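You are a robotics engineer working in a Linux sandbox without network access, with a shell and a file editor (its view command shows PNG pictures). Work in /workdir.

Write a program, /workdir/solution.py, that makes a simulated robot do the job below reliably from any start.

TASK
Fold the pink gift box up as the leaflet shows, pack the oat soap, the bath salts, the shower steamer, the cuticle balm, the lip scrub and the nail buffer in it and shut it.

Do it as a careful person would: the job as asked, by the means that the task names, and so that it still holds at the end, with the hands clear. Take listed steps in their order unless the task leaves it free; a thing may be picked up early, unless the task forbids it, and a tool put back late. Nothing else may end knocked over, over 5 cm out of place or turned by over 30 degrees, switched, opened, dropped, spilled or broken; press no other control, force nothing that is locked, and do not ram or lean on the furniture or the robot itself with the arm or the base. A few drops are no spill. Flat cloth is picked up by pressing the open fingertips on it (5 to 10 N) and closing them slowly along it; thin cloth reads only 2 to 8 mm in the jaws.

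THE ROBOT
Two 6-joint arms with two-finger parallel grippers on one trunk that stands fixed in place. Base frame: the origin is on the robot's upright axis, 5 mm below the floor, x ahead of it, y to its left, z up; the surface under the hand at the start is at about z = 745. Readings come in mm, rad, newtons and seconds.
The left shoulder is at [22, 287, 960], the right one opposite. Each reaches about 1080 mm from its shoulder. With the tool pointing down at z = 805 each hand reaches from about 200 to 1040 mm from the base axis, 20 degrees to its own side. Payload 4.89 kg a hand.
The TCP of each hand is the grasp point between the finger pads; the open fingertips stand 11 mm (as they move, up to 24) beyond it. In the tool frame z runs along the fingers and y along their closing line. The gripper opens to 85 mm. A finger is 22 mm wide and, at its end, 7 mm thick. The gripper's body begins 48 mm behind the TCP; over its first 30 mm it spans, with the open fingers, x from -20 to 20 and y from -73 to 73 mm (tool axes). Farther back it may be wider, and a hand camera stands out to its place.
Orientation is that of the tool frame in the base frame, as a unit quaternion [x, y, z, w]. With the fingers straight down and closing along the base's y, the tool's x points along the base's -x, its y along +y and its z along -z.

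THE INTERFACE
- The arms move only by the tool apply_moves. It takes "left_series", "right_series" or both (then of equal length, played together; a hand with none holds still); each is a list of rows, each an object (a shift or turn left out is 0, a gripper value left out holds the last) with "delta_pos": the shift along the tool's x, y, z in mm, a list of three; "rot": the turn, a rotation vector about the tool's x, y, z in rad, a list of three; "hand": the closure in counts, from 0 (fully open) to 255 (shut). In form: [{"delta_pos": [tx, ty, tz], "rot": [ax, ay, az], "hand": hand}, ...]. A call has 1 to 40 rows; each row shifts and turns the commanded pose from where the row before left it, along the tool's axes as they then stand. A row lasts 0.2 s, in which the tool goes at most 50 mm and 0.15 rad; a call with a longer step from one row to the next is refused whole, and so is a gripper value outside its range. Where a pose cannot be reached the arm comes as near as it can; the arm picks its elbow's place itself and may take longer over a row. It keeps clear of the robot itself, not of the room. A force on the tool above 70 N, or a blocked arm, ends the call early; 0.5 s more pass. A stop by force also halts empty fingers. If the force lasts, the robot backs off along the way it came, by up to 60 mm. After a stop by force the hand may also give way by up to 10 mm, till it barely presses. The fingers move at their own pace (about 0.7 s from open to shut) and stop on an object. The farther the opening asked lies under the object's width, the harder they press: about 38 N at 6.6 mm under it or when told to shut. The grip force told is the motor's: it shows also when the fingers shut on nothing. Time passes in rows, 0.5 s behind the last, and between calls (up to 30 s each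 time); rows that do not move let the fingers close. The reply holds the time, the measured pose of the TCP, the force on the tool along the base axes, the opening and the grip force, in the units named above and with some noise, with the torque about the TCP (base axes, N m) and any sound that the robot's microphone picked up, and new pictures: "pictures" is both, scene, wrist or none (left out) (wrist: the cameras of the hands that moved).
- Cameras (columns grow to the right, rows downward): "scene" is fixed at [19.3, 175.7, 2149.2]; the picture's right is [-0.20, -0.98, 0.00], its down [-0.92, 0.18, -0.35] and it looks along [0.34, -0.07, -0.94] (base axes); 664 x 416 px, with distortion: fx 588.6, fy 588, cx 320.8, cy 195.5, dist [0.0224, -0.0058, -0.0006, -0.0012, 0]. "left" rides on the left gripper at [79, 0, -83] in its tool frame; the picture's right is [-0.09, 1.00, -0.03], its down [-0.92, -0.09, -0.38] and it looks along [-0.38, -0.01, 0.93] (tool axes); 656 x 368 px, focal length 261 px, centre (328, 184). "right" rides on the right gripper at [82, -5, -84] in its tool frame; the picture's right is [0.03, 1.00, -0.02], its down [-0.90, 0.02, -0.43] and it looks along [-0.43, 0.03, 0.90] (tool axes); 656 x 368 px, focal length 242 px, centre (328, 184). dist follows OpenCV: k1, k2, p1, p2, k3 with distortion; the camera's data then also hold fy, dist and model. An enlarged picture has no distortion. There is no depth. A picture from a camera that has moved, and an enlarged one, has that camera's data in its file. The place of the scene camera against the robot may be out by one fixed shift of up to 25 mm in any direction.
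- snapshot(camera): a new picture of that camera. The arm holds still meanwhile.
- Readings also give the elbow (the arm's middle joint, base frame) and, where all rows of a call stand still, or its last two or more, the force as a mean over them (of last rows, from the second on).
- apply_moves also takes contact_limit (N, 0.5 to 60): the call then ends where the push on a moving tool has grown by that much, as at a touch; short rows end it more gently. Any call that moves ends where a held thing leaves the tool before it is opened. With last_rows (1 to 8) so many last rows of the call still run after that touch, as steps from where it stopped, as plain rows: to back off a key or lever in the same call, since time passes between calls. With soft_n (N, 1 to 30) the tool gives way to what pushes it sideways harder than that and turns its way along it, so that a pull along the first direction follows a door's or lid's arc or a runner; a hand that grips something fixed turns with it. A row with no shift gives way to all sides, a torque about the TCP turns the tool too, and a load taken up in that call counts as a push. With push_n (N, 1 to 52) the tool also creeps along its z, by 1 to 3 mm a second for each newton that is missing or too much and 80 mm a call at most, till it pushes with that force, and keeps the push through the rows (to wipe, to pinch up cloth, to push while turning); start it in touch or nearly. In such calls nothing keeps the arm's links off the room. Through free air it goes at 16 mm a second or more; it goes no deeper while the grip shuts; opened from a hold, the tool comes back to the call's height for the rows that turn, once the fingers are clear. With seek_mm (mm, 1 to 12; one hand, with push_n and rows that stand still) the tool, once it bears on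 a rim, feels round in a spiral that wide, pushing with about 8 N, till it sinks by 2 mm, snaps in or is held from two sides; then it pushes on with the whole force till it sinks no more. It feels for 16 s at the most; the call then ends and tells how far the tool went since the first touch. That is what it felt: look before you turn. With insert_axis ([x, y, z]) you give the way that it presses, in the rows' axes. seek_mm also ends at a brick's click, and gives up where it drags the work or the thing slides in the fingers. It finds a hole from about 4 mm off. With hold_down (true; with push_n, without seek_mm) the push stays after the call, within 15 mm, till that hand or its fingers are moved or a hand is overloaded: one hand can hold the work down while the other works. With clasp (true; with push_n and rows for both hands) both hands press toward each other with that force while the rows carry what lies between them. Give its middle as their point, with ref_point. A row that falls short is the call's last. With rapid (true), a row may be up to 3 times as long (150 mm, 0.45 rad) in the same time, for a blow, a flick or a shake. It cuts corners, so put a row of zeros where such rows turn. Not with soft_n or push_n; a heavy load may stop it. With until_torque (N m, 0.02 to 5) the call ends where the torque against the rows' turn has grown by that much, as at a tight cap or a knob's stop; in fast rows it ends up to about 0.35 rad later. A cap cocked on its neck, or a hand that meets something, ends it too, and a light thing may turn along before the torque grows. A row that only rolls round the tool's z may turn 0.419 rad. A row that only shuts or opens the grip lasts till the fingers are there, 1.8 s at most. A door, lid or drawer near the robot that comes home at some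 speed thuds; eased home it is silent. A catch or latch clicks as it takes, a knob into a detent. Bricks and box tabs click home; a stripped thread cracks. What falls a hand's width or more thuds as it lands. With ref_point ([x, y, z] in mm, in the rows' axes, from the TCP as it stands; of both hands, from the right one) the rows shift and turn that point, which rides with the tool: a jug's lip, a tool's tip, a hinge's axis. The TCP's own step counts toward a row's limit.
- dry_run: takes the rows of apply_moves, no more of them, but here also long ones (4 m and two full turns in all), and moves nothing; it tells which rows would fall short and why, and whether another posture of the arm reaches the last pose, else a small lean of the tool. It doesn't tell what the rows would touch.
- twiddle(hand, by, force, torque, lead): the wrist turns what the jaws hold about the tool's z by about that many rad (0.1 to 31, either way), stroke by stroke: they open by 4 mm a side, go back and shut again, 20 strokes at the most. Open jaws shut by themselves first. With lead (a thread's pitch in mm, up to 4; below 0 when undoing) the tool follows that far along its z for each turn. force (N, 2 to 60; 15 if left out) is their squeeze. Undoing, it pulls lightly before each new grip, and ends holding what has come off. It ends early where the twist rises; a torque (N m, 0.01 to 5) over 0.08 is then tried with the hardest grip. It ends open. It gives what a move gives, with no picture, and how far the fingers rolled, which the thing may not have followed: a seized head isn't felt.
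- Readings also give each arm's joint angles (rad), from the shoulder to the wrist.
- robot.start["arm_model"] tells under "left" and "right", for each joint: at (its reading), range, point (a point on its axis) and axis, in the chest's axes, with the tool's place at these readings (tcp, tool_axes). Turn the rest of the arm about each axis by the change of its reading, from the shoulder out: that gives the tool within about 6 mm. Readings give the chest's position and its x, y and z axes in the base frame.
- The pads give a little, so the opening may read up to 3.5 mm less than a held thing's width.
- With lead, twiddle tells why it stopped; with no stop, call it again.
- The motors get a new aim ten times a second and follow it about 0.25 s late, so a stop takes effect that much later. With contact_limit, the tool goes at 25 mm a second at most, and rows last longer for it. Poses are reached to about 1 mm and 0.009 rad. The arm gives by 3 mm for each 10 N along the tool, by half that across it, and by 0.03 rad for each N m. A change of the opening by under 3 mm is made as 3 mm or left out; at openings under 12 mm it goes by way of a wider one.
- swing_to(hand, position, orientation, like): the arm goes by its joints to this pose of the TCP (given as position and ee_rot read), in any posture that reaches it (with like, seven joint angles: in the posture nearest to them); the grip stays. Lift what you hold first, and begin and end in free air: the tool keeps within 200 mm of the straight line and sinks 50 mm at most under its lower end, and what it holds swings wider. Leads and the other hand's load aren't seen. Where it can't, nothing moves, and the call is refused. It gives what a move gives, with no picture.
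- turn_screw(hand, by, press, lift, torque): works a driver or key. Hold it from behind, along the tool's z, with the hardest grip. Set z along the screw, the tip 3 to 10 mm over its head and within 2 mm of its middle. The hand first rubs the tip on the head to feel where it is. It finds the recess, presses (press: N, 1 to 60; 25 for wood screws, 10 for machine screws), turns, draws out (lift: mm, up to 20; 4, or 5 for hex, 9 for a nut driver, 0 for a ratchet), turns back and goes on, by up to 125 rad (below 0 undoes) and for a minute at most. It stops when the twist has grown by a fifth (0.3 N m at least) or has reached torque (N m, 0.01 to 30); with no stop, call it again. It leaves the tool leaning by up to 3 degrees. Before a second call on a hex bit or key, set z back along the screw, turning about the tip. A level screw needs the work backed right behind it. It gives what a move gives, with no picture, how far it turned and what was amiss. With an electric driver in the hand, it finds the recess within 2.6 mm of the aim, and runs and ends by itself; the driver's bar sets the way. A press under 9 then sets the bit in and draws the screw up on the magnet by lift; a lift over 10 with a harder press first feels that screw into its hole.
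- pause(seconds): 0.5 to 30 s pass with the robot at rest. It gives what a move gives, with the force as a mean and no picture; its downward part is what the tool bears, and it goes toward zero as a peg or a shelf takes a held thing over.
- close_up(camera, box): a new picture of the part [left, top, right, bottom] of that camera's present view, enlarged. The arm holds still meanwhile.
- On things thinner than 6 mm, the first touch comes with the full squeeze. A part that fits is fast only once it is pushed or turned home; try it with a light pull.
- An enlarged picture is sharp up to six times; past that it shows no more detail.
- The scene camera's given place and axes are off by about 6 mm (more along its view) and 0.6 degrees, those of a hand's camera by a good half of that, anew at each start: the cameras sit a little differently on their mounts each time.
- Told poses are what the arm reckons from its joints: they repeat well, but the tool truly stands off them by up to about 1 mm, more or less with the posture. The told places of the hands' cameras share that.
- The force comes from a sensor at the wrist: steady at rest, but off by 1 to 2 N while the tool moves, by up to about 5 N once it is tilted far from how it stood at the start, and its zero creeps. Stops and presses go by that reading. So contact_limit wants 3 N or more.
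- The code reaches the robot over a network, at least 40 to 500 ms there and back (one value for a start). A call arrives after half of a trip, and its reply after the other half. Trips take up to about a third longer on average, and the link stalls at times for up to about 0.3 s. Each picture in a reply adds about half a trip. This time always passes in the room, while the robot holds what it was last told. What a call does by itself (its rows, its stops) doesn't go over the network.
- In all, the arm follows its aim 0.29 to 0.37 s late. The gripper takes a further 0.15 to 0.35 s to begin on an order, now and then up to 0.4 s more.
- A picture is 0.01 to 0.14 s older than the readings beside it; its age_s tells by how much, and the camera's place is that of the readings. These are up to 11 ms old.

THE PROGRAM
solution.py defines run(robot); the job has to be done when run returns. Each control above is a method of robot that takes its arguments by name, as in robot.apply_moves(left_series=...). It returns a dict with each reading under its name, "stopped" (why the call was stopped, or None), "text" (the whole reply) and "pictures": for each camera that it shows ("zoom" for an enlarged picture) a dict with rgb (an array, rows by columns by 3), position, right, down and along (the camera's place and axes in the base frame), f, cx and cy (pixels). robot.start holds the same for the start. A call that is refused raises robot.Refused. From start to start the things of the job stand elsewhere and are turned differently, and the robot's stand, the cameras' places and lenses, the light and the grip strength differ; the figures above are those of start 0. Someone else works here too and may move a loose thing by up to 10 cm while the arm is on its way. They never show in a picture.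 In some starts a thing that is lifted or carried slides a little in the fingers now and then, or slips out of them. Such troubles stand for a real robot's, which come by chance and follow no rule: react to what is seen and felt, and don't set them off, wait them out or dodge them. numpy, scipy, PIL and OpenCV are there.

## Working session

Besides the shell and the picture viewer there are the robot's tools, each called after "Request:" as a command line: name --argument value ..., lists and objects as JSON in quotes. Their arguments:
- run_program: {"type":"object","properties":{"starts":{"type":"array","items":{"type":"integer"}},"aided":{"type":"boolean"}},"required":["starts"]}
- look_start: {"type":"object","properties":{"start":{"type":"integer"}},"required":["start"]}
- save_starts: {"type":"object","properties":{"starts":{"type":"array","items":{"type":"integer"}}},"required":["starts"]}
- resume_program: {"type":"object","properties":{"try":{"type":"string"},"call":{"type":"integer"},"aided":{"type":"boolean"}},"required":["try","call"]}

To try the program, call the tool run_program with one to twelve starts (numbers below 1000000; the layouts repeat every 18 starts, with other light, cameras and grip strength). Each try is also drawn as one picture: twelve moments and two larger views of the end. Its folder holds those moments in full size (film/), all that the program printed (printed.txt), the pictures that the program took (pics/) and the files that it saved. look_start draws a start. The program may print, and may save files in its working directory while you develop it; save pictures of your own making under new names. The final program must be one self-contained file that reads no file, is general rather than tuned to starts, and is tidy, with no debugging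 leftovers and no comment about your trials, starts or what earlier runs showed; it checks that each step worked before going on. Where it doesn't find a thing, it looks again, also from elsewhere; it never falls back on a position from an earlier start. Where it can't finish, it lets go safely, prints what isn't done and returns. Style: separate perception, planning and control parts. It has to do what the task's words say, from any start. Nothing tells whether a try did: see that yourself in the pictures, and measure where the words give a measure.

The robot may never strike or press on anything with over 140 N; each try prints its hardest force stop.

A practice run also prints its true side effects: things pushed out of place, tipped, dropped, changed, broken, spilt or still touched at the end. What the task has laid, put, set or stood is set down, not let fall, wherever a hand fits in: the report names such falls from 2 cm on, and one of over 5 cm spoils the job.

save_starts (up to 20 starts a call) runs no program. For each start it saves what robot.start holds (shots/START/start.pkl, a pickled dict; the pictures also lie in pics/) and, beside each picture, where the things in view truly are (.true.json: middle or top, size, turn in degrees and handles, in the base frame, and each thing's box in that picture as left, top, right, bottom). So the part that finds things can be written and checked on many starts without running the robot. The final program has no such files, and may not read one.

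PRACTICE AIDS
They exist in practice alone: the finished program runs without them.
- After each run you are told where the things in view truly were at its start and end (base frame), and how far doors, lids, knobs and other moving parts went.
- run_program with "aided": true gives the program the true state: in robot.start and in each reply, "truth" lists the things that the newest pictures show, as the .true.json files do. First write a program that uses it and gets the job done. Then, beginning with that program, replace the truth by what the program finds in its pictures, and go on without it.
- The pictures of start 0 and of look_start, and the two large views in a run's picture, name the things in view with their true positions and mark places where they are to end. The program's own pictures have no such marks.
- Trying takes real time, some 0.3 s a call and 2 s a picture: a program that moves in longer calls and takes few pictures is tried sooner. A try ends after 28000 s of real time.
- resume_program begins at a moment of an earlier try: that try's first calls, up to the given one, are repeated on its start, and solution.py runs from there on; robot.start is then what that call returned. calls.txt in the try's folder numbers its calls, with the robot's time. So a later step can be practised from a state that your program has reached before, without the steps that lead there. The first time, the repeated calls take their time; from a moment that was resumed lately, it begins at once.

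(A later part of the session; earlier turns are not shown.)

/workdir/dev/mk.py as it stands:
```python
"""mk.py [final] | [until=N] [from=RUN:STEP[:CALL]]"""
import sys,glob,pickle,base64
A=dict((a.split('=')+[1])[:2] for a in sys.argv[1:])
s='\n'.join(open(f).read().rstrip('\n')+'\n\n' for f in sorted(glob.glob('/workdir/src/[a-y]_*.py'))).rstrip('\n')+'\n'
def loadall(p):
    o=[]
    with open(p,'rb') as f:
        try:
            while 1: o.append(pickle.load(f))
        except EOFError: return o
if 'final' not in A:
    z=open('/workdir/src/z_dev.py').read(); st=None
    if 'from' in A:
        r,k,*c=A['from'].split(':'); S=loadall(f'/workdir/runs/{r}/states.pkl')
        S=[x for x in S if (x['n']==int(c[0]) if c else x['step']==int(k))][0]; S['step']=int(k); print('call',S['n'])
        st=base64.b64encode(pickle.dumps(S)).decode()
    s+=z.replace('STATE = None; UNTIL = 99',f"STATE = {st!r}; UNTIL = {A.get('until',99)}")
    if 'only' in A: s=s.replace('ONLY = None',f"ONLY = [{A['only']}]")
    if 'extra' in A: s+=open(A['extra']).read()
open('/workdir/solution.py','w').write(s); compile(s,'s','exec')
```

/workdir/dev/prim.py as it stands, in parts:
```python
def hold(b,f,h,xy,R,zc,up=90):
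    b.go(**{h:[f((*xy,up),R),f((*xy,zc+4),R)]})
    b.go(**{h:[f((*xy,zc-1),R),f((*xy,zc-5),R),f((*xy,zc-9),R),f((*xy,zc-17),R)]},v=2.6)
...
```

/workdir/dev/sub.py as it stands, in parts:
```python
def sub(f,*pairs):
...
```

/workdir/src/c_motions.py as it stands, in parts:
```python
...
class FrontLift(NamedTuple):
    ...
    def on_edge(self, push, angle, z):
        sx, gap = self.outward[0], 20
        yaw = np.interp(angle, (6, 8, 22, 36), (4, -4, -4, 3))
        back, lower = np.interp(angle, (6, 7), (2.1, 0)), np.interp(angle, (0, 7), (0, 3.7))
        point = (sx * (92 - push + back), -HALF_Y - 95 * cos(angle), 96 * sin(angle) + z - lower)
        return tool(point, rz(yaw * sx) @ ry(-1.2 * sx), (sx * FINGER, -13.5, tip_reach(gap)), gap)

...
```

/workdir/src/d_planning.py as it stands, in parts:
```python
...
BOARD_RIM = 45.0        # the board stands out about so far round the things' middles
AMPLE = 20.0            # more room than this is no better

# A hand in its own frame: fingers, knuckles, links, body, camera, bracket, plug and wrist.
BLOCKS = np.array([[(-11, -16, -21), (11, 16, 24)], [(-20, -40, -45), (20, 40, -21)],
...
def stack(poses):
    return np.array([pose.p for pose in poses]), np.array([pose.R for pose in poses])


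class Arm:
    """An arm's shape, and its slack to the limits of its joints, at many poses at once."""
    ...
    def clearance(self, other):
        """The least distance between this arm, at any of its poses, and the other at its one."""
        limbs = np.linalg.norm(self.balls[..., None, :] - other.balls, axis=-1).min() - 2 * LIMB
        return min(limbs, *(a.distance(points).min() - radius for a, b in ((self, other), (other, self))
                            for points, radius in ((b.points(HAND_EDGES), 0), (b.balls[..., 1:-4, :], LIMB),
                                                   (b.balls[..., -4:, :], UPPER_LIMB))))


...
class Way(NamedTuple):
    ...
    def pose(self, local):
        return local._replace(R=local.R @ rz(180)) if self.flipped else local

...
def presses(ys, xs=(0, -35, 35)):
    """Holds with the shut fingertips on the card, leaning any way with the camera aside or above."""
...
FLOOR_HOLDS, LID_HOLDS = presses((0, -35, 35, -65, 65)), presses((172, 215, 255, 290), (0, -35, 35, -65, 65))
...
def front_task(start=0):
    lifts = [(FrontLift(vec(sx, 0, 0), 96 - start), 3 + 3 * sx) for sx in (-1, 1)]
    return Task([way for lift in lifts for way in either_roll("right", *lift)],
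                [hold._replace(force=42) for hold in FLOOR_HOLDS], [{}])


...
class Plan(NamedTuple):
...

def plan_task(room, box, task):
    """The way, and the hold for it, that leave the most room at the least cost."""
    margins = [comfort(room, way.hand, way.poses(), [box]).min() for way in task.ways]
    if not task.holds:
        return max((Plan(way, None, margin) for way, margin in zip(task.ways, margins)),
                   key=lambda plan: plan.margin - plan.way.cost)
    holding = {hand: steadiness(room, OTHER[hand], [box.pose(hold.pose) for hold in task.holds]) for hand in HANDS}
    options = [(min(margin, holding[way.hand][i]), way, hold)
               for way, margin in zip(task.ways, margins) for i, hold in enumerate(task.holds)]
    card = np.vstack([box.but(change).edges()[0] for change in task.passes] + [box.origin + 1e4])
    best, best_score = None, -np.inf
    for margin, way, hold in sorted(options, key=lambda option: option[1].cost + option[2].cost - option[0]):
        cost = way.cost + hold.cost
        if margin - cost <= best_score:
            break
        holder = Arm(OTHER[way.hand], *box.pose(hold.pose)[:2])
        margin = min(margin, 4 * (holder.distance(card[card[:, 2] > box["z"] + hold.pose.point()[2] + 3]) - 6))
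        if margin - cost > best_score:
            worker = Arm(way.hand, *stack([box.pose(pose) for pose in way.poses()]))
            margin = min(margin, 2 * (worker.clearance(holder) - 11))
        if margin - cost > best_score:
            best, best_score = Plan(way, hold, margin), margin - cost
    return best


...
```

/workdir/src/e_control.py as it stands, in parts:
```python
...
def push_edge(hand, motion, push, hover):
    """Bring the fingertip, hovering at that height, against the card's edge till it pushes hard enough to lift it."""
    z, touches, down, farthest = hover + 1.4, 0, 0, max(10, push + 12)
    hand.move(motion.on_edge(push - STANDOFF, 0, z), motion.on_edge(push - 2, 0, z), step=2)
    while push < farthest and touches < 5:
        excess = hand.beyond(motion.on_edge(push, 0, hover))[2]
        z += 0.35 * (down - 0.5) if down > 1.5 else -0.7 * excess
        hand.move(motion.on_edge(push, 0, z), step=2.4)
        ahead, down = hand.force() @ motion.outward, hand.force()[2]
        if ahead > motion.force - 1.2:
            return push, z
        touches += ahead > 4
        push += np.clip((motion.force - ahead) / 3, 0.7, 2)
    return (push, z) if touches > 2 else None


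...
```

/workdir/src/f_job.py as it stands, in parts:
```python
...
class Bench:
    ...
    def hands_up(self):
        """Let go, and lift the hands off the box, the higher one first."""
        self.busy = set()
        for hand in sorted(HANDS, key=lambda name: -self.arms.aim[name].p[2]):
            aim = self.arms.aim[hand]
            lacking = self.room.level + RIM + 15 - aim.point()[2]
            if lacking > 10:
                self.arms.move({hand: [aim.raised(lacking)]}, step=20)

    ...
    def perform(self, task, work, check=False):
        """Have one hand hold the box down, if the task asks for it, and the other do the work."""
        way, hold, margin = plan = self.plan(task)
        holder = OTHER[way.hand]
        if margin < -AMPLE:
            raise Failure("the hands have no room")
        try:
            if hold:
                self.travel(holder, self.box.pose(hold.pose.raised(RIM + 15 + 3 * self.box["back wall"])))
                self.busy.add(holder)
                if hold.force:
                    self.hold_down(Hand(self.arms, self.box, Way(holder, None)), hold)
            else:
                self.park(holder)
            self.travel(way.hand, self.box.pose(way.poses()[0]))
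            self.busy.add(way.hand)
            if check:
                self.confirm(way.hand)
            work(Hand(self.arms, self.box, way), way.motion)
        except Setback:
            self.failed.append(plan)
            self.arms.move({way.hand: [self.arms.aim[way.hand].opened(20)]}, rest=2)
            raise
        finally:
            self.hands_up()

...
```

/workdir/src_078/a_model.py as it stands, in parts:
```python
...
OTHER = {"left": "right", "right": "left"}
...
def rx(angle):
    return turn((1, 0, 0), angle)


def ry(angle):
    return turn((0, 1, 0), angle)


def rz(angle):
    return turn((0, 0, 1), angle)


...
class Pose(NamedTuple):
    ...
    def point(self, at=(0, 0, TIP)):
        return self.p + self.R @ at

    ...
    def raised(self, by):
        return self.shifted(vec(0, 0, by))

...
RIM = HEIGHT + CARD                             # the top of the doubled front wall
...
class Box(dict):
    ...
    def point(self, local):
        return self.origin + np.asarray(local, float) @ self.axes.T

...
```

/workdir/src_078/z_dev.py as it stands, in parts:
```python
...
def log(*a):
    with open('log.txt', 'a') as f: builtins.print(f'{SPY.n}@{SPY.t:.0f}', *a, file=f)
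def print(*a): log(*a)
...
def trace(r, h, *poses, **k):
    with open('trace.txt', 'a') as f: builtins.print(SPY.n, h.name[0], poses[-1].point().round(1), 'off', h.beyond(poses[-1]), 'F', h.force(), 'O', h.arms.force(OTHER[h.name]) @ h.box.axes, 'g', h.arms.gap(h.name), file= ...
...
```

```bash
cd /workdir && awk '$1>=244 && $1<=345' runs/086_start2065/trace.txt | sed 's/  */ /g; s/\[ /[/g; s/ O .*//; s/-170.5 //' | head -110; cat dev/lifts.py; python3 dev/lifts.py 083
```

```text
244 r [-113.1 13.9] off [-1. 0.1 0.8] F [0.2 0.4 -0.2]
245 r [-68.1 4.4] off [-0.5 -0.2 1.1] F [-0.7 -0.7 0.2]
246 r [-68.1 0.4] off [-0.6 -0.2 1.2] F [-1.3 -0.9 2.4]
247 r [-68.1 -0.6] off [-0.5 -0.3 2. ] F [1. 0.2 2.5]
248 r [-68.1 -1.6] off [-0.5 -0.3 2.9] F [0.3 -0.7 4.6]
249 r [-68.1 13.4] off [-0.3 -0.5 1.3] F [0.4 -0.5 -1.2]
250 r [-115.1 3.1] off [-0.6 -0. 1.1] F [0.2 -0.5 0.1]
251 r [-111.1 1.5] off [-0.7 0. 0.9] F [-0.7 -0. 0.3]
252 r [-109.1 -0.2] off [-0.9 -0.1 1.1] F [-0.5 -0.7 0.3]
253 r [-107.1 -0.8] off [-0.5 -0.4 0.8] F [-0.1 -0.6 0.3]
254 r [-105.1 -0.7] off [-0.7 -0.2 0.9] F [-0.2 -0.5 0.3]
255 r [-103.1 -0.8] off [-1. -0.2 0.9] F [-0.2 -0.6 0.3]
256 r [-101.1 -0.8] off [-0.3 -0.2 1. ] F [-0.5 -0.7 -0.1]
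257 r [-99.1 -0.9] off [-1.6 -0.2 1.2] F [-3.3 -0.4 1.2]
258 r [-98. -1.1] off [-2.4 -0.1 1.4] F [-5.4 -0.9 1.4]
259 r [-97.3 -1.3] off [-0.1 0.4 2.8] F [-1.5 -1. 2.7]
260 r [-95.5 -0.5] off [-0.4 0.3 2.1] F [-2.2 -0.4 3.3]
261 r [-119.1 2.9] off [-0.5 -0.4 1.4] F [0.7 -0.4 0.3]
262 r [-115.1 1.3] off [-1.1 -0.1 0.8] F [-0.1 -0.1 -0.1]
263 r [-113.1 -0.2] off [-0.6 -0.1 1.4] F [-0.3 -0.7 0.5]
264 r [-111.1 -1.1] off [-0.9 -0.4 0.8] F [-0.6 -0.3 0. ]
265 r [-109.1 -1. ] off [-0.7 0.2 1.3] F [-0.2 -0.3 -0.6]
266 r [-107.1 -1.3] off [-1. -0.2 1.2] F [-0.1 -0.4 -0.4]
267 r [-105.1 -1.3] off [-0.8 -0. 0.9] F [-1.4 -0.9 0.9]
268 r [-103.3 -1.1] off [-1. -0.4 0.9] F [-0.3 -0.3 -0.1]
269 r [-101.3 -1. ] off [-1. 0.3 0.7] F [-0.7 -0.7 -0.3]
270 r [-99.3 -0.9] off [-1.3 -0.1 1.3] F [-1.4 -0.2 0.3]
271 r [-97.5 -1.2] off [-2.6 -0.2 1.4] F [-4.6 -0.4 1.3]
272 r [-96.8 -1.4] off [-0.7 0.4 3.3] F [-0.2 -0.2 1.2]
273 r [-94.8 -2.8] off [-1.6 0.4 4.2] F [-5.6 -1.4 7.6]
274 r [-122.1 2.8] off [-0.4 0.2 0.7] F [-0.2 -0.3 0.2]
275 r [-118.1 1.2] off [-0.7 -0.5 0.6] F [-0.1 -0.4 -0.2]
276 r [-116.1 -0.3] off [-0.6 0. 0.7] F [-0.5 -0.8 -0.4]
277 r [-114.1 -0.7] off [-0.9 -0. 0.7] F [-1. -0.6 0.2]
278 r [-112.2 -0.9] off [-0.5 -0.1 1.1] F [-0.6 -0.3 0.1]
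279 r [-110.2 -1.2] off [-0.5 -0.3 1.1] F [-0.5 -0.8 -0.3]
280 r [-108.2 -1.3] off [-0.5 0.1 0.5] F [-0.3 -0.6 -0.2]
281 r [-106.2 -0.9] off [-0.7 -0.2 0.8] F [-0.5 -0.4 0.1]
282 r [-104.2 -1. ] off [-1.2 -0.5 0.6] F [-1. -0.5 0.8]
283 r [-102.3 -0.9] off [-0.5 0.1 1.1] F [-0.2 -0.6 -0.5]
284 r [-100.3 -1.2] off [-1.2 -0. 0.9] F [-0.3 -0.7 0. ]
285 r [-98.3 -1.2] off [-1.9 0.1 1.1] F [-3.8 -0. -0.3]
286 r [-97.3 -1.3] off [-2.5 0.1 1. ] F [-4.3 -0.2 1.1]
287 r [-96.5 -1.2] off [-2.8 0.1 0.8] F [-6.4 0.2 1.5]
288 r [-96.5 -169.9 5.6] off [-0.2 0.2 0.9] F [-0.6 -0.8 -0.6]
289 r [-111.5 -169.9 5.6] off [-0.8 0.1 0.9] F [-0.6 0. -0.6]
290 r [-107.3 2.8] off [-0.4 -0.3 0.8] F [0.2 -0.4 0.2]
291 r [-103.3 1.2] off [-0.8 0. 0.2] F [-0.4 -1.1 0.3]
292 r [-101.3 0. ] off [-0.9 -0.2 1. ] F [-0.4 -0.7 -0.7]
293 r [-99.3 -0.9] off [-0.7 -0.3 1.1] F [-1.1 -0.6 -0.6]
294 r [-97.4 -1.2] off [-2.1 -0.3 1.1] F [-4.2 -0.5 0.6]
295 r [-96.5 -1.3] off [-3. 0.2 1.3] F [-6.7 -2.2 1.5]
296 r [-96.5 -169.9 5.6] off [-2.5 -0.3 -0.1] F [-5.7 -1.7 -0.9]
297 r [-96. -171.1 8.4] off [-1.8 -0.1 -0.4] F [-4.2 -1.8 -0.8]
298 r [-95.4 -169.2 18.2] off [-2.3 -0.4 -0. ] F [-5.5 -1.3 -1.2]
299 r [-95.1 -165.1 31. ] off [-2.2 0.1 0.4] F [-6. -1.9 -1. ]
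300 r [-94.7 -164.3 32.5] off [-2. -0.5 -0.1] F [-5.9 -1.1 -1.4]
302 r [-109.7 -164.3 32.5] off [-0.2 0.2 0.9] F [0.2 -0.6 -0.1]
303 r [-113.1 13.9] off [-0.6 0.1 1. ] F [0. -0.7 0.3]
304 r [-68.1 4.4] off [-0.1 0.1 0.8] F [-0.5 0.1 -0.3]
305 r [-68.1 0.4] off [-0.8 -0.1 1.3] F [0.5 0.6 0.8]
306 r [-68.1 -0.6] off [-0.6 0.2 2.2] F [-1.6 0.1 2.8]
307 r [-68.1 -1.6] off [-0.7 0.1 3. ] F [0.3 0.7 4.7]
308 r [-68.1 13.4] off [-0.3 -0.1 0.7] F [-0.1 0.3 -0.5]
309 r [-115.1 3.2] off [-1.1 -0.2 1.4] F [-0.1 0.1 0. ]
310 r [-111.1 1.6] off [-0.6 0.2 0.9] F [-1. -0.3 -0.2]
311 r [-109.1 -0. ] off [-1.1 -0. 1. ] F [-0.3 -0.1 -0.7]
312 r [-107.1 -0.6] off [-0.3 -0.1 0.5] F [-0.3 0.5 0. ]
313 r [-105.1 -0.4] off [-0.5 -0.5 1.1] F [-0.5 1. -0.1]
314 r [-103.1 -0.8] off [-0.5 -0.3 0.4] F [-0.2 0.5 -0.1]
315 r [-101.1 -0.4] off [-0.9 -0.3 0.6] F [-0.3 0.6 -0.5]
316 r [-99.1 -0.5] off [-0.7 -0.7 1. ] F [-0.3 0.8 -0.7]
317 r [-97.1 -0.7] off [-1.6 -0.1 0.5] F [-4.5 -0.9 0.3]
318 r [-96.4 -0.5] off [-2.3 -0.2 0.5] F [-4.7 0.1 -0.3]
319 r [-95.7 -0.4] off [-2.8 0.2 0.8] F [-6. -1.1 -0.1]
320 r [-95.7 -169.9 6.5] off [-2.5 -0.4 -0.1] F [-5.6 -1.5 -1.2]
321 r [-95.2 -171.1 9.3] off [-1.7 -0.2 0.2] F [-2.6 -0.4 -0.9]
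322 r [-94.1 -169.2 19.2] off [-2.6 -0.3 -0.1] F [-5.3 -0.3 -1.6]
323 r [-93.7 -165.1 31.9] off [-2.5 0. 0.2] F [-5. -1.1 -0.5]
324 r [-93.2 -164.3 33.4] off [-2.9 -0.1 -0. ] F [-5.9 -1.1 -1. ]
326 r [-108.2 -164.3 33.4] off [-0.7 -0.3 1.2] F [0. 0.5 -0.8]
327 r [-113.1 13.9] off [-0.8 -0.2 1. ] F [0.2 0.7 0.2]
328 r [-68.1 4.4] off [-0.5 -0.3 1.1] F [-0.3 -0.7 -0.2]
329 r [-68.1 0.4] off [-0.8 0.1 1.4] F [-0.3 -0.7 0.7]
330 r [-68.1 -0.6] off [-0.8 0.1 2.1] F [0.8 0. 2.5]
331 r [-68.1 -1.6] off [-0.8 0.1 3. ] F [-1.5 0.9 5.1]
332 r [-68.1 13.4] off [-0.6 -0.5 0.6] F [-0.1 -0.8 -0.6]
333 r [-115.1 3.2] off [-1. 0.1 1.2] F [-0.2 -0.4 -0.4]
334 r [-111.1 1.6] off [-0.6 0.3 0.9] F [0. -0.7 -0.3]
335 r [-109.1 -0. ] off [-0.6 -0.1 0.9] F [-0.7 -0.9 -0.2]
336 r [-107.1 -0.5] off [-0.1 -0.1 0.7] F [-0.3 -0. -1. ]
337 r [-105.1 -0.5] off [-0.7 -0. 0.6] F [-0.5 -0.5 -0.3]
338 r [-103.1 -0.5] off [-0.9 -0.3 1.3] F [-0.9 -0.6 -0.8]
339 r [-101.2 -0.9] off [-0.3 -0.4 0.8] F [-1.3 -0.8 -0.8]
340 r [-99.3 -0.8] off [-0.4 0.3 1.1] F [-0.6 -0.6 -0.7]
341 r [-97.3 -0.9] off [-1. -0.1 0.6] F [-1.7 0.2 0.3]
342 r [-95.7 -0.5] off [-2.4 -0.1 0.6] F [-5. 0.2 0.1]
343 r [-95. -0.4] off [-3. -0.1 0.6] F [-5.3 0.5 0. ]
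344 r [-94.3 -0.5] off [-3.1 0.2 0.9] F [-8.1 -1.9 0.2]
345 r [-94.3 -169.9 6.4] off [-3. -0.2 -1. ] F [-6.1 -0.7 -1.5]
import sys,glob,re
for d in sorted(sum([glob.glob(f'/workdir/runs/{r}_start*') for r in sys.argv[1:]],[])):
    try: L=open(d+'/log.txt').read().split('\n')
    except Exception: continue
    o=''
    for l in L:
        if ' Flap ' in l: o+=' f:'
        if ' FrontLift ' in l: o+=' FRONT:'
        if '  lift ' in l: o+='+' if 'True' in l else '-'
        if 'setback:' in l: o+='S'
    s=int(d.split('start')[1]); print(d.split('/')[-1],s%18,o)
083_start2010 12  f:+ f:+ FRONT:S FRONT:S FRONT:S FRONT:S
083_start2053 1  f:+ f:+ FRONT:-+ f:+ f:+ f:+
083_start2054 2  f:+ f:+ FRONT:-+ f:+ f:+ f:+
083_start2057 5  f:+ f:+ FRONT:+ f:+ f:+ f:+
083_start2059 7  f:+ f:+ FRONT:+ f:+ f:+ f:+
083_start2063 11  f:+ f:+ FRONT:-+ f:+ f:+ f:+
083_start2064 12  f:+ f:+ FRONT:S FRONT:S FRONT:S FRONT:S
083_start2065 13  f:+ f:+ FRONT:---S FRONT:---S FRONT:--S FRONT:-S
083_start2066 14  f:+ f:+ FRONT:-S FRONT:+ f:+ f:+ f:+
083_start2067 15  f:+ f:+ FRONT:--+ f:+ f:+ f:+
083_start2069 17  f:+ f:+ FRONT:-+ f:+ f:+ f:+
083_start2072 2  f:+ f:-+ FRONT:-+ f:+ f:+ f:+
```

```bash
cd /workdir && cat dev/fronts.py; cat > dev/accept.py <<'E'
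import sys,glob,re,numpy as np
np.set_printoptions(suppress=True,precision=1,linewidth=200)
for d in sorted(sum([glob.glob(f'/workdir/runs/{r}_start*') for r in sys.argv[1:]],[])):
    L=open(d+'/log.txt').read().split('\n')
    T=[]
    for l in open(d+'/trace.txt'):
        a=[np.array(x.split(),float) for x in re.findall(r'\[([^\]]*)\]',l)]
        T.append((int(l.split()[0]),*a))
    o='';kind=''
    for l in L:
        if ' Flap ' in l: kind='f'
        if ' FrontLift ' in l: kind='F'
        if '  lift ' in l:
            n=int(l.split('@')[0]); i=max(k for k,t in enumerate(T) if t[0]<=n)
            while T[i][1][2]>1.9: i-=1
            F=T[i][3]; o+=f" {kind}{'+' if 'True' in l else '-'}{np.hypot(*F[:2]):.1f}/{F[2]:.1f}"
    print(d[-4:],o)
E
python3 dev/accept.py 083
```

```text
import sys,glob,re,numpy as np
def V(s): return np.array([float(x) for x in s.split()])
for d in sorted(sum([glob.glob(f'/workdir/runs/{r}*') for r in sys.argv[1:]],[])):
    try: L=open(d+'/log.txt').read().split('\n'); T=[l for l in open(d+'/trace.txt')]
    except Exception: continue
    R=[(int(l.split()[0]),*[V(x) for x in re.findall(r'\[([^\]]*)\]',l)]) for l in T]
    inside=False
    for l in L:
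        if ' FrontLift ' in l: inside=True
        if ' look ' in l: inside=False
        if inside and 'confirm' in l: err=l.split('err')[-1][:-2]
        if inside and '  lift ' in l:
            n=int(l.split('@')[0]); i=[k for k,r in enumerate(R) if r[0]==n][0]; j=i-1
            while R[j][1][2]>3.2: j-=1
            o=[]
            for r in R[j:i]:
                p,F=r[1],r[3]; a=np.arctan2(p[2]+3*(p[2]>5),-(p[1]-13.5+89.7)); rad=np.array([0,-np.cos(a),np.sin(a)]); tan=np.array([0,np.sin(a),np.cos(a)])
                o.append(f"{np.degrees(a):.0f}:{abs(F[0]):.0f}/{F@rad:.0f}/{F@tan:.1f}")
            print(d.split('_start')[1],err,'+' if 'True' in l else '-',' '.join(o))
2010  f+6.0/-0.4 f+5.3/0.2
2053  f+6.6/-0.4 f+5.8/0.0 F-8.2/1.1 F+9.1/0.5 f+5.8/0.0 f+6.7/2.4 f+7.1/1.0
2054  f+5.8/0.0 f+5.9/-0.4 F-7.7/0.2 F+7.9/0.0 f+6.1/0.1 f+6.6/-0.3 f+5.4/2.4
2057  f+5.8/-0.1 f+7.4/-0.1 F+8.5/0.0 f+6.8/-0.8 f+6.8/0.0 f+5.3/-0.3
2059  f+6.3/-0.3 f+5.7/0.7 F+8.5/0.8 f+7.1/-0.5 f+5.7/-0.2 f+7.9/-0.2
2063  f+6.7/-0.6 f+6.1/0.3 F-7.7/0.7 F+8.4/0.6 f+5.3/-0.3 f+7.6/1.7 f+5.1/-0.8
2064  f+7.7/0.3 f+6.5/0.1
2065  f+5.9/2.9 f+6.9/0.0 F-8.7/0.5 F-8.2/1.1 F-10.7/0.9 F-5.8/-0.1 F-8.9/2.1 F-7.4/2.3 F-6.2/0.6 F-8.5/3.3 F-6.6/-0.2
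2066  f+6.9/-0.5 f+5.2/2.8 F-7.5/-0.1 F+7.8/1.9 f+5.5/-0.5 f+5.9/1.8 f+7.2/0.0
2067  f+8.0/-0.1 f+5.3/-0.5 F-7.7/1.2 F-8.8/1.1 F+8.6/0.4 f+6.7/-0.5 f+5.3/-0.3 f+7.7/0.8
2069  f+5.7/1.8 f+6.0/0.9 F-8.1/-0.1 F+8.4/0.4 f+6.1/1.5 f+6.0/2.6 f+7.1/-0.2
2072  f+5.6/0.5 f-6.2/0.1 f+6.9/0.9 F-7.8/-0.6 F+7.6/0.4 f+5.4/0.0 f+5.6/-0.6 f+7.0/0.1
```

```bash
cd /workdir && cp -r src src_086 && cat dev/sub.py && python3 - <<'E'
exec(open('dev/sub.py').read())
sub('e','''    while push < farthest and touches < 5:
''','''    while push < farthest:
''','''        if ahead > motion.force - 1.2:
            return push, z
        touches += ahead > 4
        push += np.clip((motion.force - ahead) / 3, 0.7, 2)
    return (push, z) if touches > 2 else None
''','''        touches = touches + 1 if ahead > 4 > down else 0
        if touches > 4 or (touches and ahead > motion.force - 1.2):
            break
        push += np.clip((motion.force - ahead) / 3, 0.7, 2)
    return (push, z) if touches else None
''')
sub('c','''        yaw = np.interp(angle, (6, 8, 22, 36), (4, -4, -4, 3))
''','''        roll, yaw = np.interp(angle, (6, 8), (-1, 0)), np.interp(angle, (6, 8, 22, 36), (4, -4, -4, 3))
''','''rz(yaw * sx) @ ry(-1.2 * sx), (sx''','''rz(yaw * sx) @ rx(roll) @ ry(-1.2 * sx), (sx''')
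sub('d','''[hold._replace(force=42) for hold in FLOOR_HOLDS], [{}])''','''[hold._replace(force=42) for hold in presses((-50, -25, 0, 35, 65))], [{}])''')
E
cat dev/fakeall.sh; cat dev/mkx.py; sed -n 1,80p src/a_model.py
```

```text
def sub(f,*pairs):
    import glob
    p=glob.glob(f'/workdir/src/{f}_*.py')[0]; s=open(p).read()
    for a,b in zip(pairs[::2],pairs[1::2]):
        if isinstance(a,tuple):
            i=s.index(a[0]); j=s.index(a[1],i+1) if a[1] else len(s); s=s[:i]+b+s[j:]
        else:
            assert a in s,a; s=s.replace(a,b)
    open(p,'w').write(s)
cd /workdir; (python3 dev/fake.py 0 1 2 3 4 5 6 7 8 > /tmp/o1 2>&1 &  python3 dev/fake.py 9 10 11 12 13 14 15 16 17 > /tmp/o2 2>&1; wait); cat /tmp/o1 /tmp/o2 | uniq | sed -E 's/(Flap|Fork|Pinch|FrontLift|Roll|Shut):([lr]f?)(20|1[0-9]) /\2 /g; s/[a-z]+(6[5-9]|7[0-9])\/0 //g; s/Pinch\[/[/g'
"""mkx.py bodyfile RUN:STATECALL:RESUMECALL:FUNC ... -> solution.py that picks the case by the robot's time"""
import sys,pickle,base64,subprocess
exec(open('/workdir/dev/ld.py').read())
C={}
for a in sys.argv[2:]:
    r,sc,rc,f=a.split(':'); S=[x for x in loadall(f'/workdir/runs/{r}/states.pkl') if x['n']==int(sc)][0]
    t=[l for l in open(f'/workdir/runs/{r}/calls.txt') if l.split()[0]==rc][0]; print(t[:80].strip())
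    C[float(re.findall(r'\d+\.\d+',t)[0])]=(S,f,int(rc))
x=open(sys.argv[1]).read()+f'''
CASES = pickle.loads(base64.b64decode({base64.b64encode(pickle.dumps(C)).decode()!r}))
def steps(j):
    global JOB; JOB = j
    s, f, SPY.n = CASES[min(CASES, key=lambda t: abs(t - SPY.start['time']))]
    j.box, j.mounts, j.room, j.things, j.arms.clicks = Box(s['box']), s['mounts'], Room(*s['room']), {{k: Thing(*t) for k, t in s['things'].items()}}, s['clicks']
    return [(f, partial(globals()[f], j))]
Job.steps = steps
'''
open('/tmp/x.py','w').write(x); subprocess.run(['python3','/workdir/dev/mk.py','extra=/tmp/x.py'])
"""Fold a gift box from its flat blank, pack six things in it and shut it.

The parts: geometry (frames, the box, the things), perception (hand cameras),
planning (reach, clearance, which hand does what), control (moves, touch) and the job.
Lengths are in mm, angles in degrees, forces in newtons.

The box's frame has its origin on the table under the middle of the floor, y toward
the lid and x toward the side wall that is farther from the robot.
"""
import itertools
import re
from functools import partial
from typing import NamedTuple, Optional

import cv2
import numpy as np
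from scipy.optimize import least_squares
from scipy.spatial.transform import Rotation


# ======================================================================== geometry

HANDS = ("left", "right")
OTHER = {"left": "right", "right": "left"}
DOWN = np.diag([-1.0, 1.0, -1.0])
TIP = 24.0              # the shut fingertips, beyond the TCP
FINGER = 11.0           # half a finger's width
OPEN = 85.0


class Failure(Exception):
    """A step of the job could not be done."""


def vec(*values):
    return np.array(values, float)


def sin(angle):
    return np.sin(np.radians(angle))


def cos(angle):
    return np.cos(np.radians(angle))


def wrap(angle, period=360.0):
    return (angle + period / 2) % period - period / 2


def bearing(v):
    return np.degrees(np.arctan2(v[..., 1], v[..., 0]))


def turn(axis, angle=1.0):
    return cv2.Rodrigues(np.radians(np.asarray(axis, float) * angle))[0]


def rx(angle):
    return turn((1, 0, 0), angle)


def ry(angle):
    return turn((0, 1, 0), angle)


def rz(angle):
    return turn((0, 0, 1), angle)


def lean(toward, angle):
    """The turn that leans an upright hand's wrist toward that bearing."""
    return turn((-sin(toward), cos(toward), 0), angle)


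def tip_reach(gap):
    """How far the fingertips stand beyond the TCP at that opening."""
    return TIP - 13 * (gap / OPEN) ** 2.5
```

```bash
cd /workdir && python3 dev/mk.py && time bash dev/fakeall.sh | cut -c1-260
```

```text
0 l lf r l FrontLift:r20(r89 c0) FAIL the left hand has no free way 5s rows=441
1 l lf r r FrontLift:r20(r51 c0) FAIL the left hand has no free way 3s rows=445
2 l [-40,0,8]:l20 lf l r FrontLift:r20(r51 c0) FAIL the left hand has no free way 4s rows=492
3 l [-20,0,0]:l20 lf r r FrontLift:r20(r98 c0) FAIL the left hand has no free way 4s rows=488
4 l lf l r FrontLift:r20(r99 c0) FAIL the left hand has no free way 10s rows=432
5 l lf r r FrontLift:r20(r99 c0) FAIL the left hand has no free way 3s rows=446
6 l lf r r FrontLift:r20(r94 c0) FAIL the left hand has no free way 4s rows=422
7 lf [100,40,-8]:l20 l r r FrontLift:r20(r42 c0) FAIL the left hand has no free way 6s rows=477
8 r [-20,40,8]:l20 lf l r FrontLift:r20(r80 c0) FAIL the left hand has no free way 8s rows=490
9 l [-20,0,0]:l20 lf r r FrontLift:r20(r99 c0) FAIL the left hand has no free way 3s rows=487
10 l lf l r FrontLift:r20(r36 c0) FAIL the left hand has no free way 4s rows=449
11 Flap:rf8 [0,40,16]:l20 [-20,40,16]:l20 r [0,-40,-24]:l20 l r r l l r l [60,-80,0]:l20 Fork:l8 [0,0,8]:l20 r lf [20,40,-16]:l20 l l l 41s rows=1991
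12 lf [-26,112,0]:l20 [-20,0,0]:l20 r l r FrontLift:r20(r20 c0) FAIL the left hand has no free way 3s rows=593
13 l [-80,-40,0]:l20 lf l r FrontLift:r20(r59 c0) FAIL the left hand has no free way 3s rows=501
14 lf [0,0,8]:l20 r l l r l l r l [20,-80,0]:l20 l [0,40,8]:l20 r lf [20,120,-16]:l20 l l salts62/12 [0,-80,0]:l20 l 20s rows=1960
15 l [20,0,0]:l20 lf l r FrontLift:r20(r94 c0) FAIL the left hand has no free way 10s rows=475
16 l [0,40,0]:l20 lf r r FrontLift:r20(r93 c0) FAIL the left hand has no free way 3s rows=484
17 r [0,0,-8]:l20 lf l r r l l r l [40,-40,0]:l20 l r lf [0,0,-16]:l20 l l l 17s rows=1821
real	1m46.101s
user	2m31.166s
sys	0m0.557s
```

```bash
cd /workdir && cat dev/fake.py
```

```text
exec(open('/workdir/dev/ld.py').read())
PLACE=('x','y','yaw'); V='-v' in sys.argv
class FakeRobot:
    Refused=KeyError
    def __init__(s,n): s.start=start(n)
class FArms(Arms):
    job=None; worst={}; rows=0
    def pose(s,h): return s.aim[h] if hasattr(s,'aim') else Arms.pose(s,h)
    def move(s,paths,step=45,swing=8.4,rest=0,limit=None):
        tr=waypoints(s.aim,paths,step,swing); s.rows+=len(next(iter(tr.values())))+3+rest
        for h,t in tr.items():
            a=Arm(h,*stack(t)); o=s.aim[OTHER[h]]
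            for k,v in (('room',s.job.room.margin(a).min()),('clear',a.clearance(Arm(OTHER[h],o.p,o.R)) if len(tr)==1 else 99)):
                s.worst[k]=min(s.worst.get(k,99),v)
                if V and v<3:
                    O=Arm(OTHER[h],o.p,o.R); As=[Arm(h,q.p,q.R) for q in t]
                    i=int(np.argmin([s.job.room.margin(x) if k=='room' else x.clearance(O) for x in As])); x=As[i]
                    D=np.linalg.norm(x.balls[:,None]-O.balls,axis=-1)
                    s.job.out.append(f"  {k} {v:.0f} {h} row{i}/{len(t)} p{x.p.round()} yaw{x.yaw:.0f} slack{x.slack:.0f} other{o.p.round()} limbs{D.min()-100:.0f}{np.unravel_index(D.argmin(),D.shape)[0]},{np.unravel_index(D.argmin(),D.shape)[1]} hh{x.distance(O.points(HAND_EDGES)):.0f} hb{x.distance(O.balls[1:])-50:.0f} bh{O.distance(x.balls[1:])-50:.0f}")
        for h,t in tr.items(): s.aim[h]=t[-1]
        return False
class FJob(Job):
    def __init__(s,n):
        Job.__init__(s,FakeRobot(n)); s.arms=FArms(FakeRobot(n)); s.arms.job=s; s.arms.clicks=1; s.out=[]
        s.box=tbox(n); T=truth(n)
        s.things={k:Thing(k,vec(*T[k]['centre'][:2],T[k]['foot_top_z'][1]),T[k]['yaw']+90,1,1) for k in KINDS if k in T}
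        s.room=Room.around(s.box)._replace(things=np.array([t.top for t in s.things.values()]))
        s.room=s.room._replace(far=max(s.room.far,FOOT[n%18]-35),near=json.load(open('/workdir/dev/edge.json'))[n%18])
        for h in HANDS: s.arms.aim[h]=s.room.rest(h)
    def inspect(s,y=0,**k):
        s.park('right')
        s.travel('left',viewpoint(s.room,'left',s.box.point((0,y,0)),350,s.box['yaw'],20))
    def confirm(s,h,**k): pass
    def look_for(s,n): pass
    def hold_down(s,hand,hold):
        hand.move(hold.pose)
        if hold.pose.point()[1] > HALF_Y: s.box = s.box.but(LID_FLAT)
    def perform(s,task,work,check=False):
        p=plan_task(s.room,s.box,task); place=getattr(work,'keywords',{}).get('place')
        def w(hand,m):
            hand.move(*m.poses())
            if isinstance(m,Push): s.box=s.box.but({'x':s.box['x']+m.distance})
            if place: hand.box=place; hand.move(*m.poses()[::-1])
        Job.perform(s,task,w,check)
        W=s.arms.worst; t=f"{type(p.way.motion).__name__}{'' if not place else [round(place[k]-s.box[k]) for k in PLACE]}:{p.way.hand[0]}{'f'*p.way.flipped}{p.margin:.0f}"
        if V and p.hold: t+=f" hold{np.round(p.hold.pose.point()[:2]).tolist()} to{bearing(-p.hold.pose.R[:,2]):.0f}/{np.degrees(np.arccos(-p.hold.pose.R[2,2])):.0f} cam{bearing(p.hold.pose.R[:,0]):.0f}"
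        if min(W.values())<min(p.margin-3,5): t+=f"(r{W['room']:.0f} c{W['clear']:.0f})"
        s.out.append(t); W.clear()
    def pack_thing(s,name):
        t=s.transfer(name); s.out.append(f"{name.split()[1]}{t.score:.0f}/{np.degrees(np.arccos(-t.put.R[2,2])):.0f}")
        s.park('left'); s.travel('right',t.pick.raised(34),OVER_WALLS); s.grip=t.pick; s.carry_in(Hand(s.arms,BASE,Way('right',None)),t.put)
        th=s.things[name]; s.things[name]=th._replace(top=s.box.point(next_slot(s.packed,th)+(0,0,22)),yaw=s.box['yaw'])
FOOT=json.load(open('/workdir/dev/foot.json'))
if __name__=='__main__':
  for n in [int(a) for a in sys.argv[1:] if a!='-v'] or range(18):
    t=time.time(); j=FJob(n)
    try:
        for name,f in j.steps()[1:]: f()
    except Failure as e: j.out.append(f'FAIL {e}')
    print(n,('\n' if V else ' ').join(j.out).replace(', ',','),f'{time.time()-t:.0f}s rows={j.arms.rows}',flush=True)
```

```bash
cd /workdir && python3 - <<'E'
exec(open('dev/sub.py').read())
sub('d','''AMPLE = 20.0            # more room than this is no better
''','''AMPLE = 20.0            # more room than this is no better
LIFTED = RIM + 15       # the fingertips' height when the hands are taken off the box
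''',('''        if margin - cost > best_score:
            worker = Arm(''','''        if margin - cost > best_score:
            best, best_score = Plan('''),'''        if margin - cost > best_score:
            margin = min(margin, elbow_room(box, way, holder))
''','''def plan_task(room, box, task):''','''def elbow_room(box, way, holder):
    """The margin between the working arm and the holding one, during the work and when they part."""
    poses = way.poses()
    last = box.pose(poses[-1].raised(max(0, LIFTED - poses[-1].point()[2])))
    working = Arm(way.hand, *stack([box.pose(pose) for pose in poses])).clearance(holder)
    parting = Arm(way.hand, last.p, last.R).clearance(Arm(OTHER[way.hand], holder.p + (0, 0, LIFTED), holder.R))
    return 2 * min(working - 11, parting)


def plan_task(room, box, task):''')
sub('f','self.room.level + RIM + 15 - aim','self.room.level + LIFTED - aim','raised(RIM + 15 + 3','raised(LIFTED + 3')
E
python3 dev/mk.py && time bash dev/fakeall.sh | cut -c1-260
```

```text
0 l lf r l r l l r l l [0,0,8]:l20 r lf l l l 8s rows=1750
1 l lf r r r l l r l l [-40,-40,0]:l20 r lf l l steamer69/12 l 6s rows=1735
2 l [-40,0,8]:l20 lf l r r l l r l l [0,-80,0]:l20 r lf l l scrub70/12 balm70/12 steamer69/12 buffer68/12 salts54/0 l 7s rows=1777
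3 l [-20,0,0]:l20 lf r r r l l r l l r lf l l steamer69/12 l 7s rows=1737
4 l lf l r r l l r l l [20,0,0]:l20 r lf [20,0,-24]:l20 l l salts58/0 Shut:l6 19s rows=1743
5 l lf r r r l l r l l [0,-40,0]:l20 r lf l l l 6s rows=1739
6 l lf r r r l l r l l [20,-80,0]:l20 r lf l l l 7s rows=1649
7 lf [100,40,-8]:l20 l r r r l l r l l [0,-40,8]:l20 r lf [-20,-40,-24]:l20 l l buffer62/12 l 13s rows=1790
8 r [-20,40,8]:l20 lf l r r l l r l [40,-40,0]:l20 l [-20,-40,0]:l20 r lf [0,0,-16]:l20 l l l 16s rows=1858
9 l [-20,0,0]:l20 lf r r r l l r l l [0,0,8]:l20 r lf l l scrub70/12 l 7s rows=1767
10 l lf l r r l l r l l [-20,-80,0]:l20 r lf l l scrub70/12 l Push:l20 7s rows=1783
11 Flap:rf8 [0,40,16]:l20 [-20,40,16]:l20 r [0,-40,-24]:l20 l r r l l r l [60,-80,0]:l20 Fork:l8 [0,0,8]:l20 r lf [20,40,-16]:l20 l l l 49s rows=1991
12 lf [-26,112,0]:l20 [-20,0,0]:l20 r l r r l l [0,-40,-24]:l20 r l l [0,-80,16]:l20 r lf l l buffer69/12 scrub69/12 soap68/12 balm64/24 Shut:l-2 7s rows=1924
13 l [-80,-40,0]:l20 lf l r r l l r l l [0,-80,16]:l20 r lf l l salts70/12 scrub67/24 steamer70/12 l Push:l20 6s rows=1825
14 lf [0,0,8]:l20 r l l r l l r l [20,-80,0]:l20 l [0,40,8]:l20 r lf [20,120,-16]:l20 l l salts62/12 [0,-80,0]:l20 l 22s rows=1960
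15 l [20,0,0]:l20 lf l r r l l r l l [80,-80,0]:l20 r lf l l l 15s rows=1685
16 l [0,40,0]:l20 lf r r r l l r l l [60,-40,0]:l20 r lf l l l 6s rows=1748
17 r [0,0,-8]:l20 lf l r r l l r l [40,-40,0]:l20 l r lf [0,0,-16]:l20 l l l 19s rows=1821
real	2m18.666s
user	3m45.615s
sys	0m0.930s
```

```bash
cd /workdir && python3 dev/fake.py -v 0 2 5 12 13 | grep -E "FrontLift|Shut"
```

```text
FrontLift:r20 hold[0.0,-31.0] to90/35 cam180
Shut:l20 hold[0.0,-90.0] to-90/20 cam-90 8s rows=1750
FrontLift:r20 hold[0.0,-31.0] to90/35 cam180
Shut:l20 hold[0.0,-90.0] to-90/20 cam-90 7s rows=1777
FrontLift:r20 hold[0.0,-31.0] to90/35 cam180
Shut:l20 hold[0.0,-90.0] to-90/20 cam-90 6s rows=1739
FrontLift:r20 hold[0.0,-31.0] to90/35 cam180
Shut:l-2 hold[0.0,-90.0] to-90/20 cam-90 7s rows=1924
FrontLift:r20 hold[0.0,-31.0] to90/35 cam180
Shut:l20 hold[0.0,-90.0] to-90/20 cam-90
```

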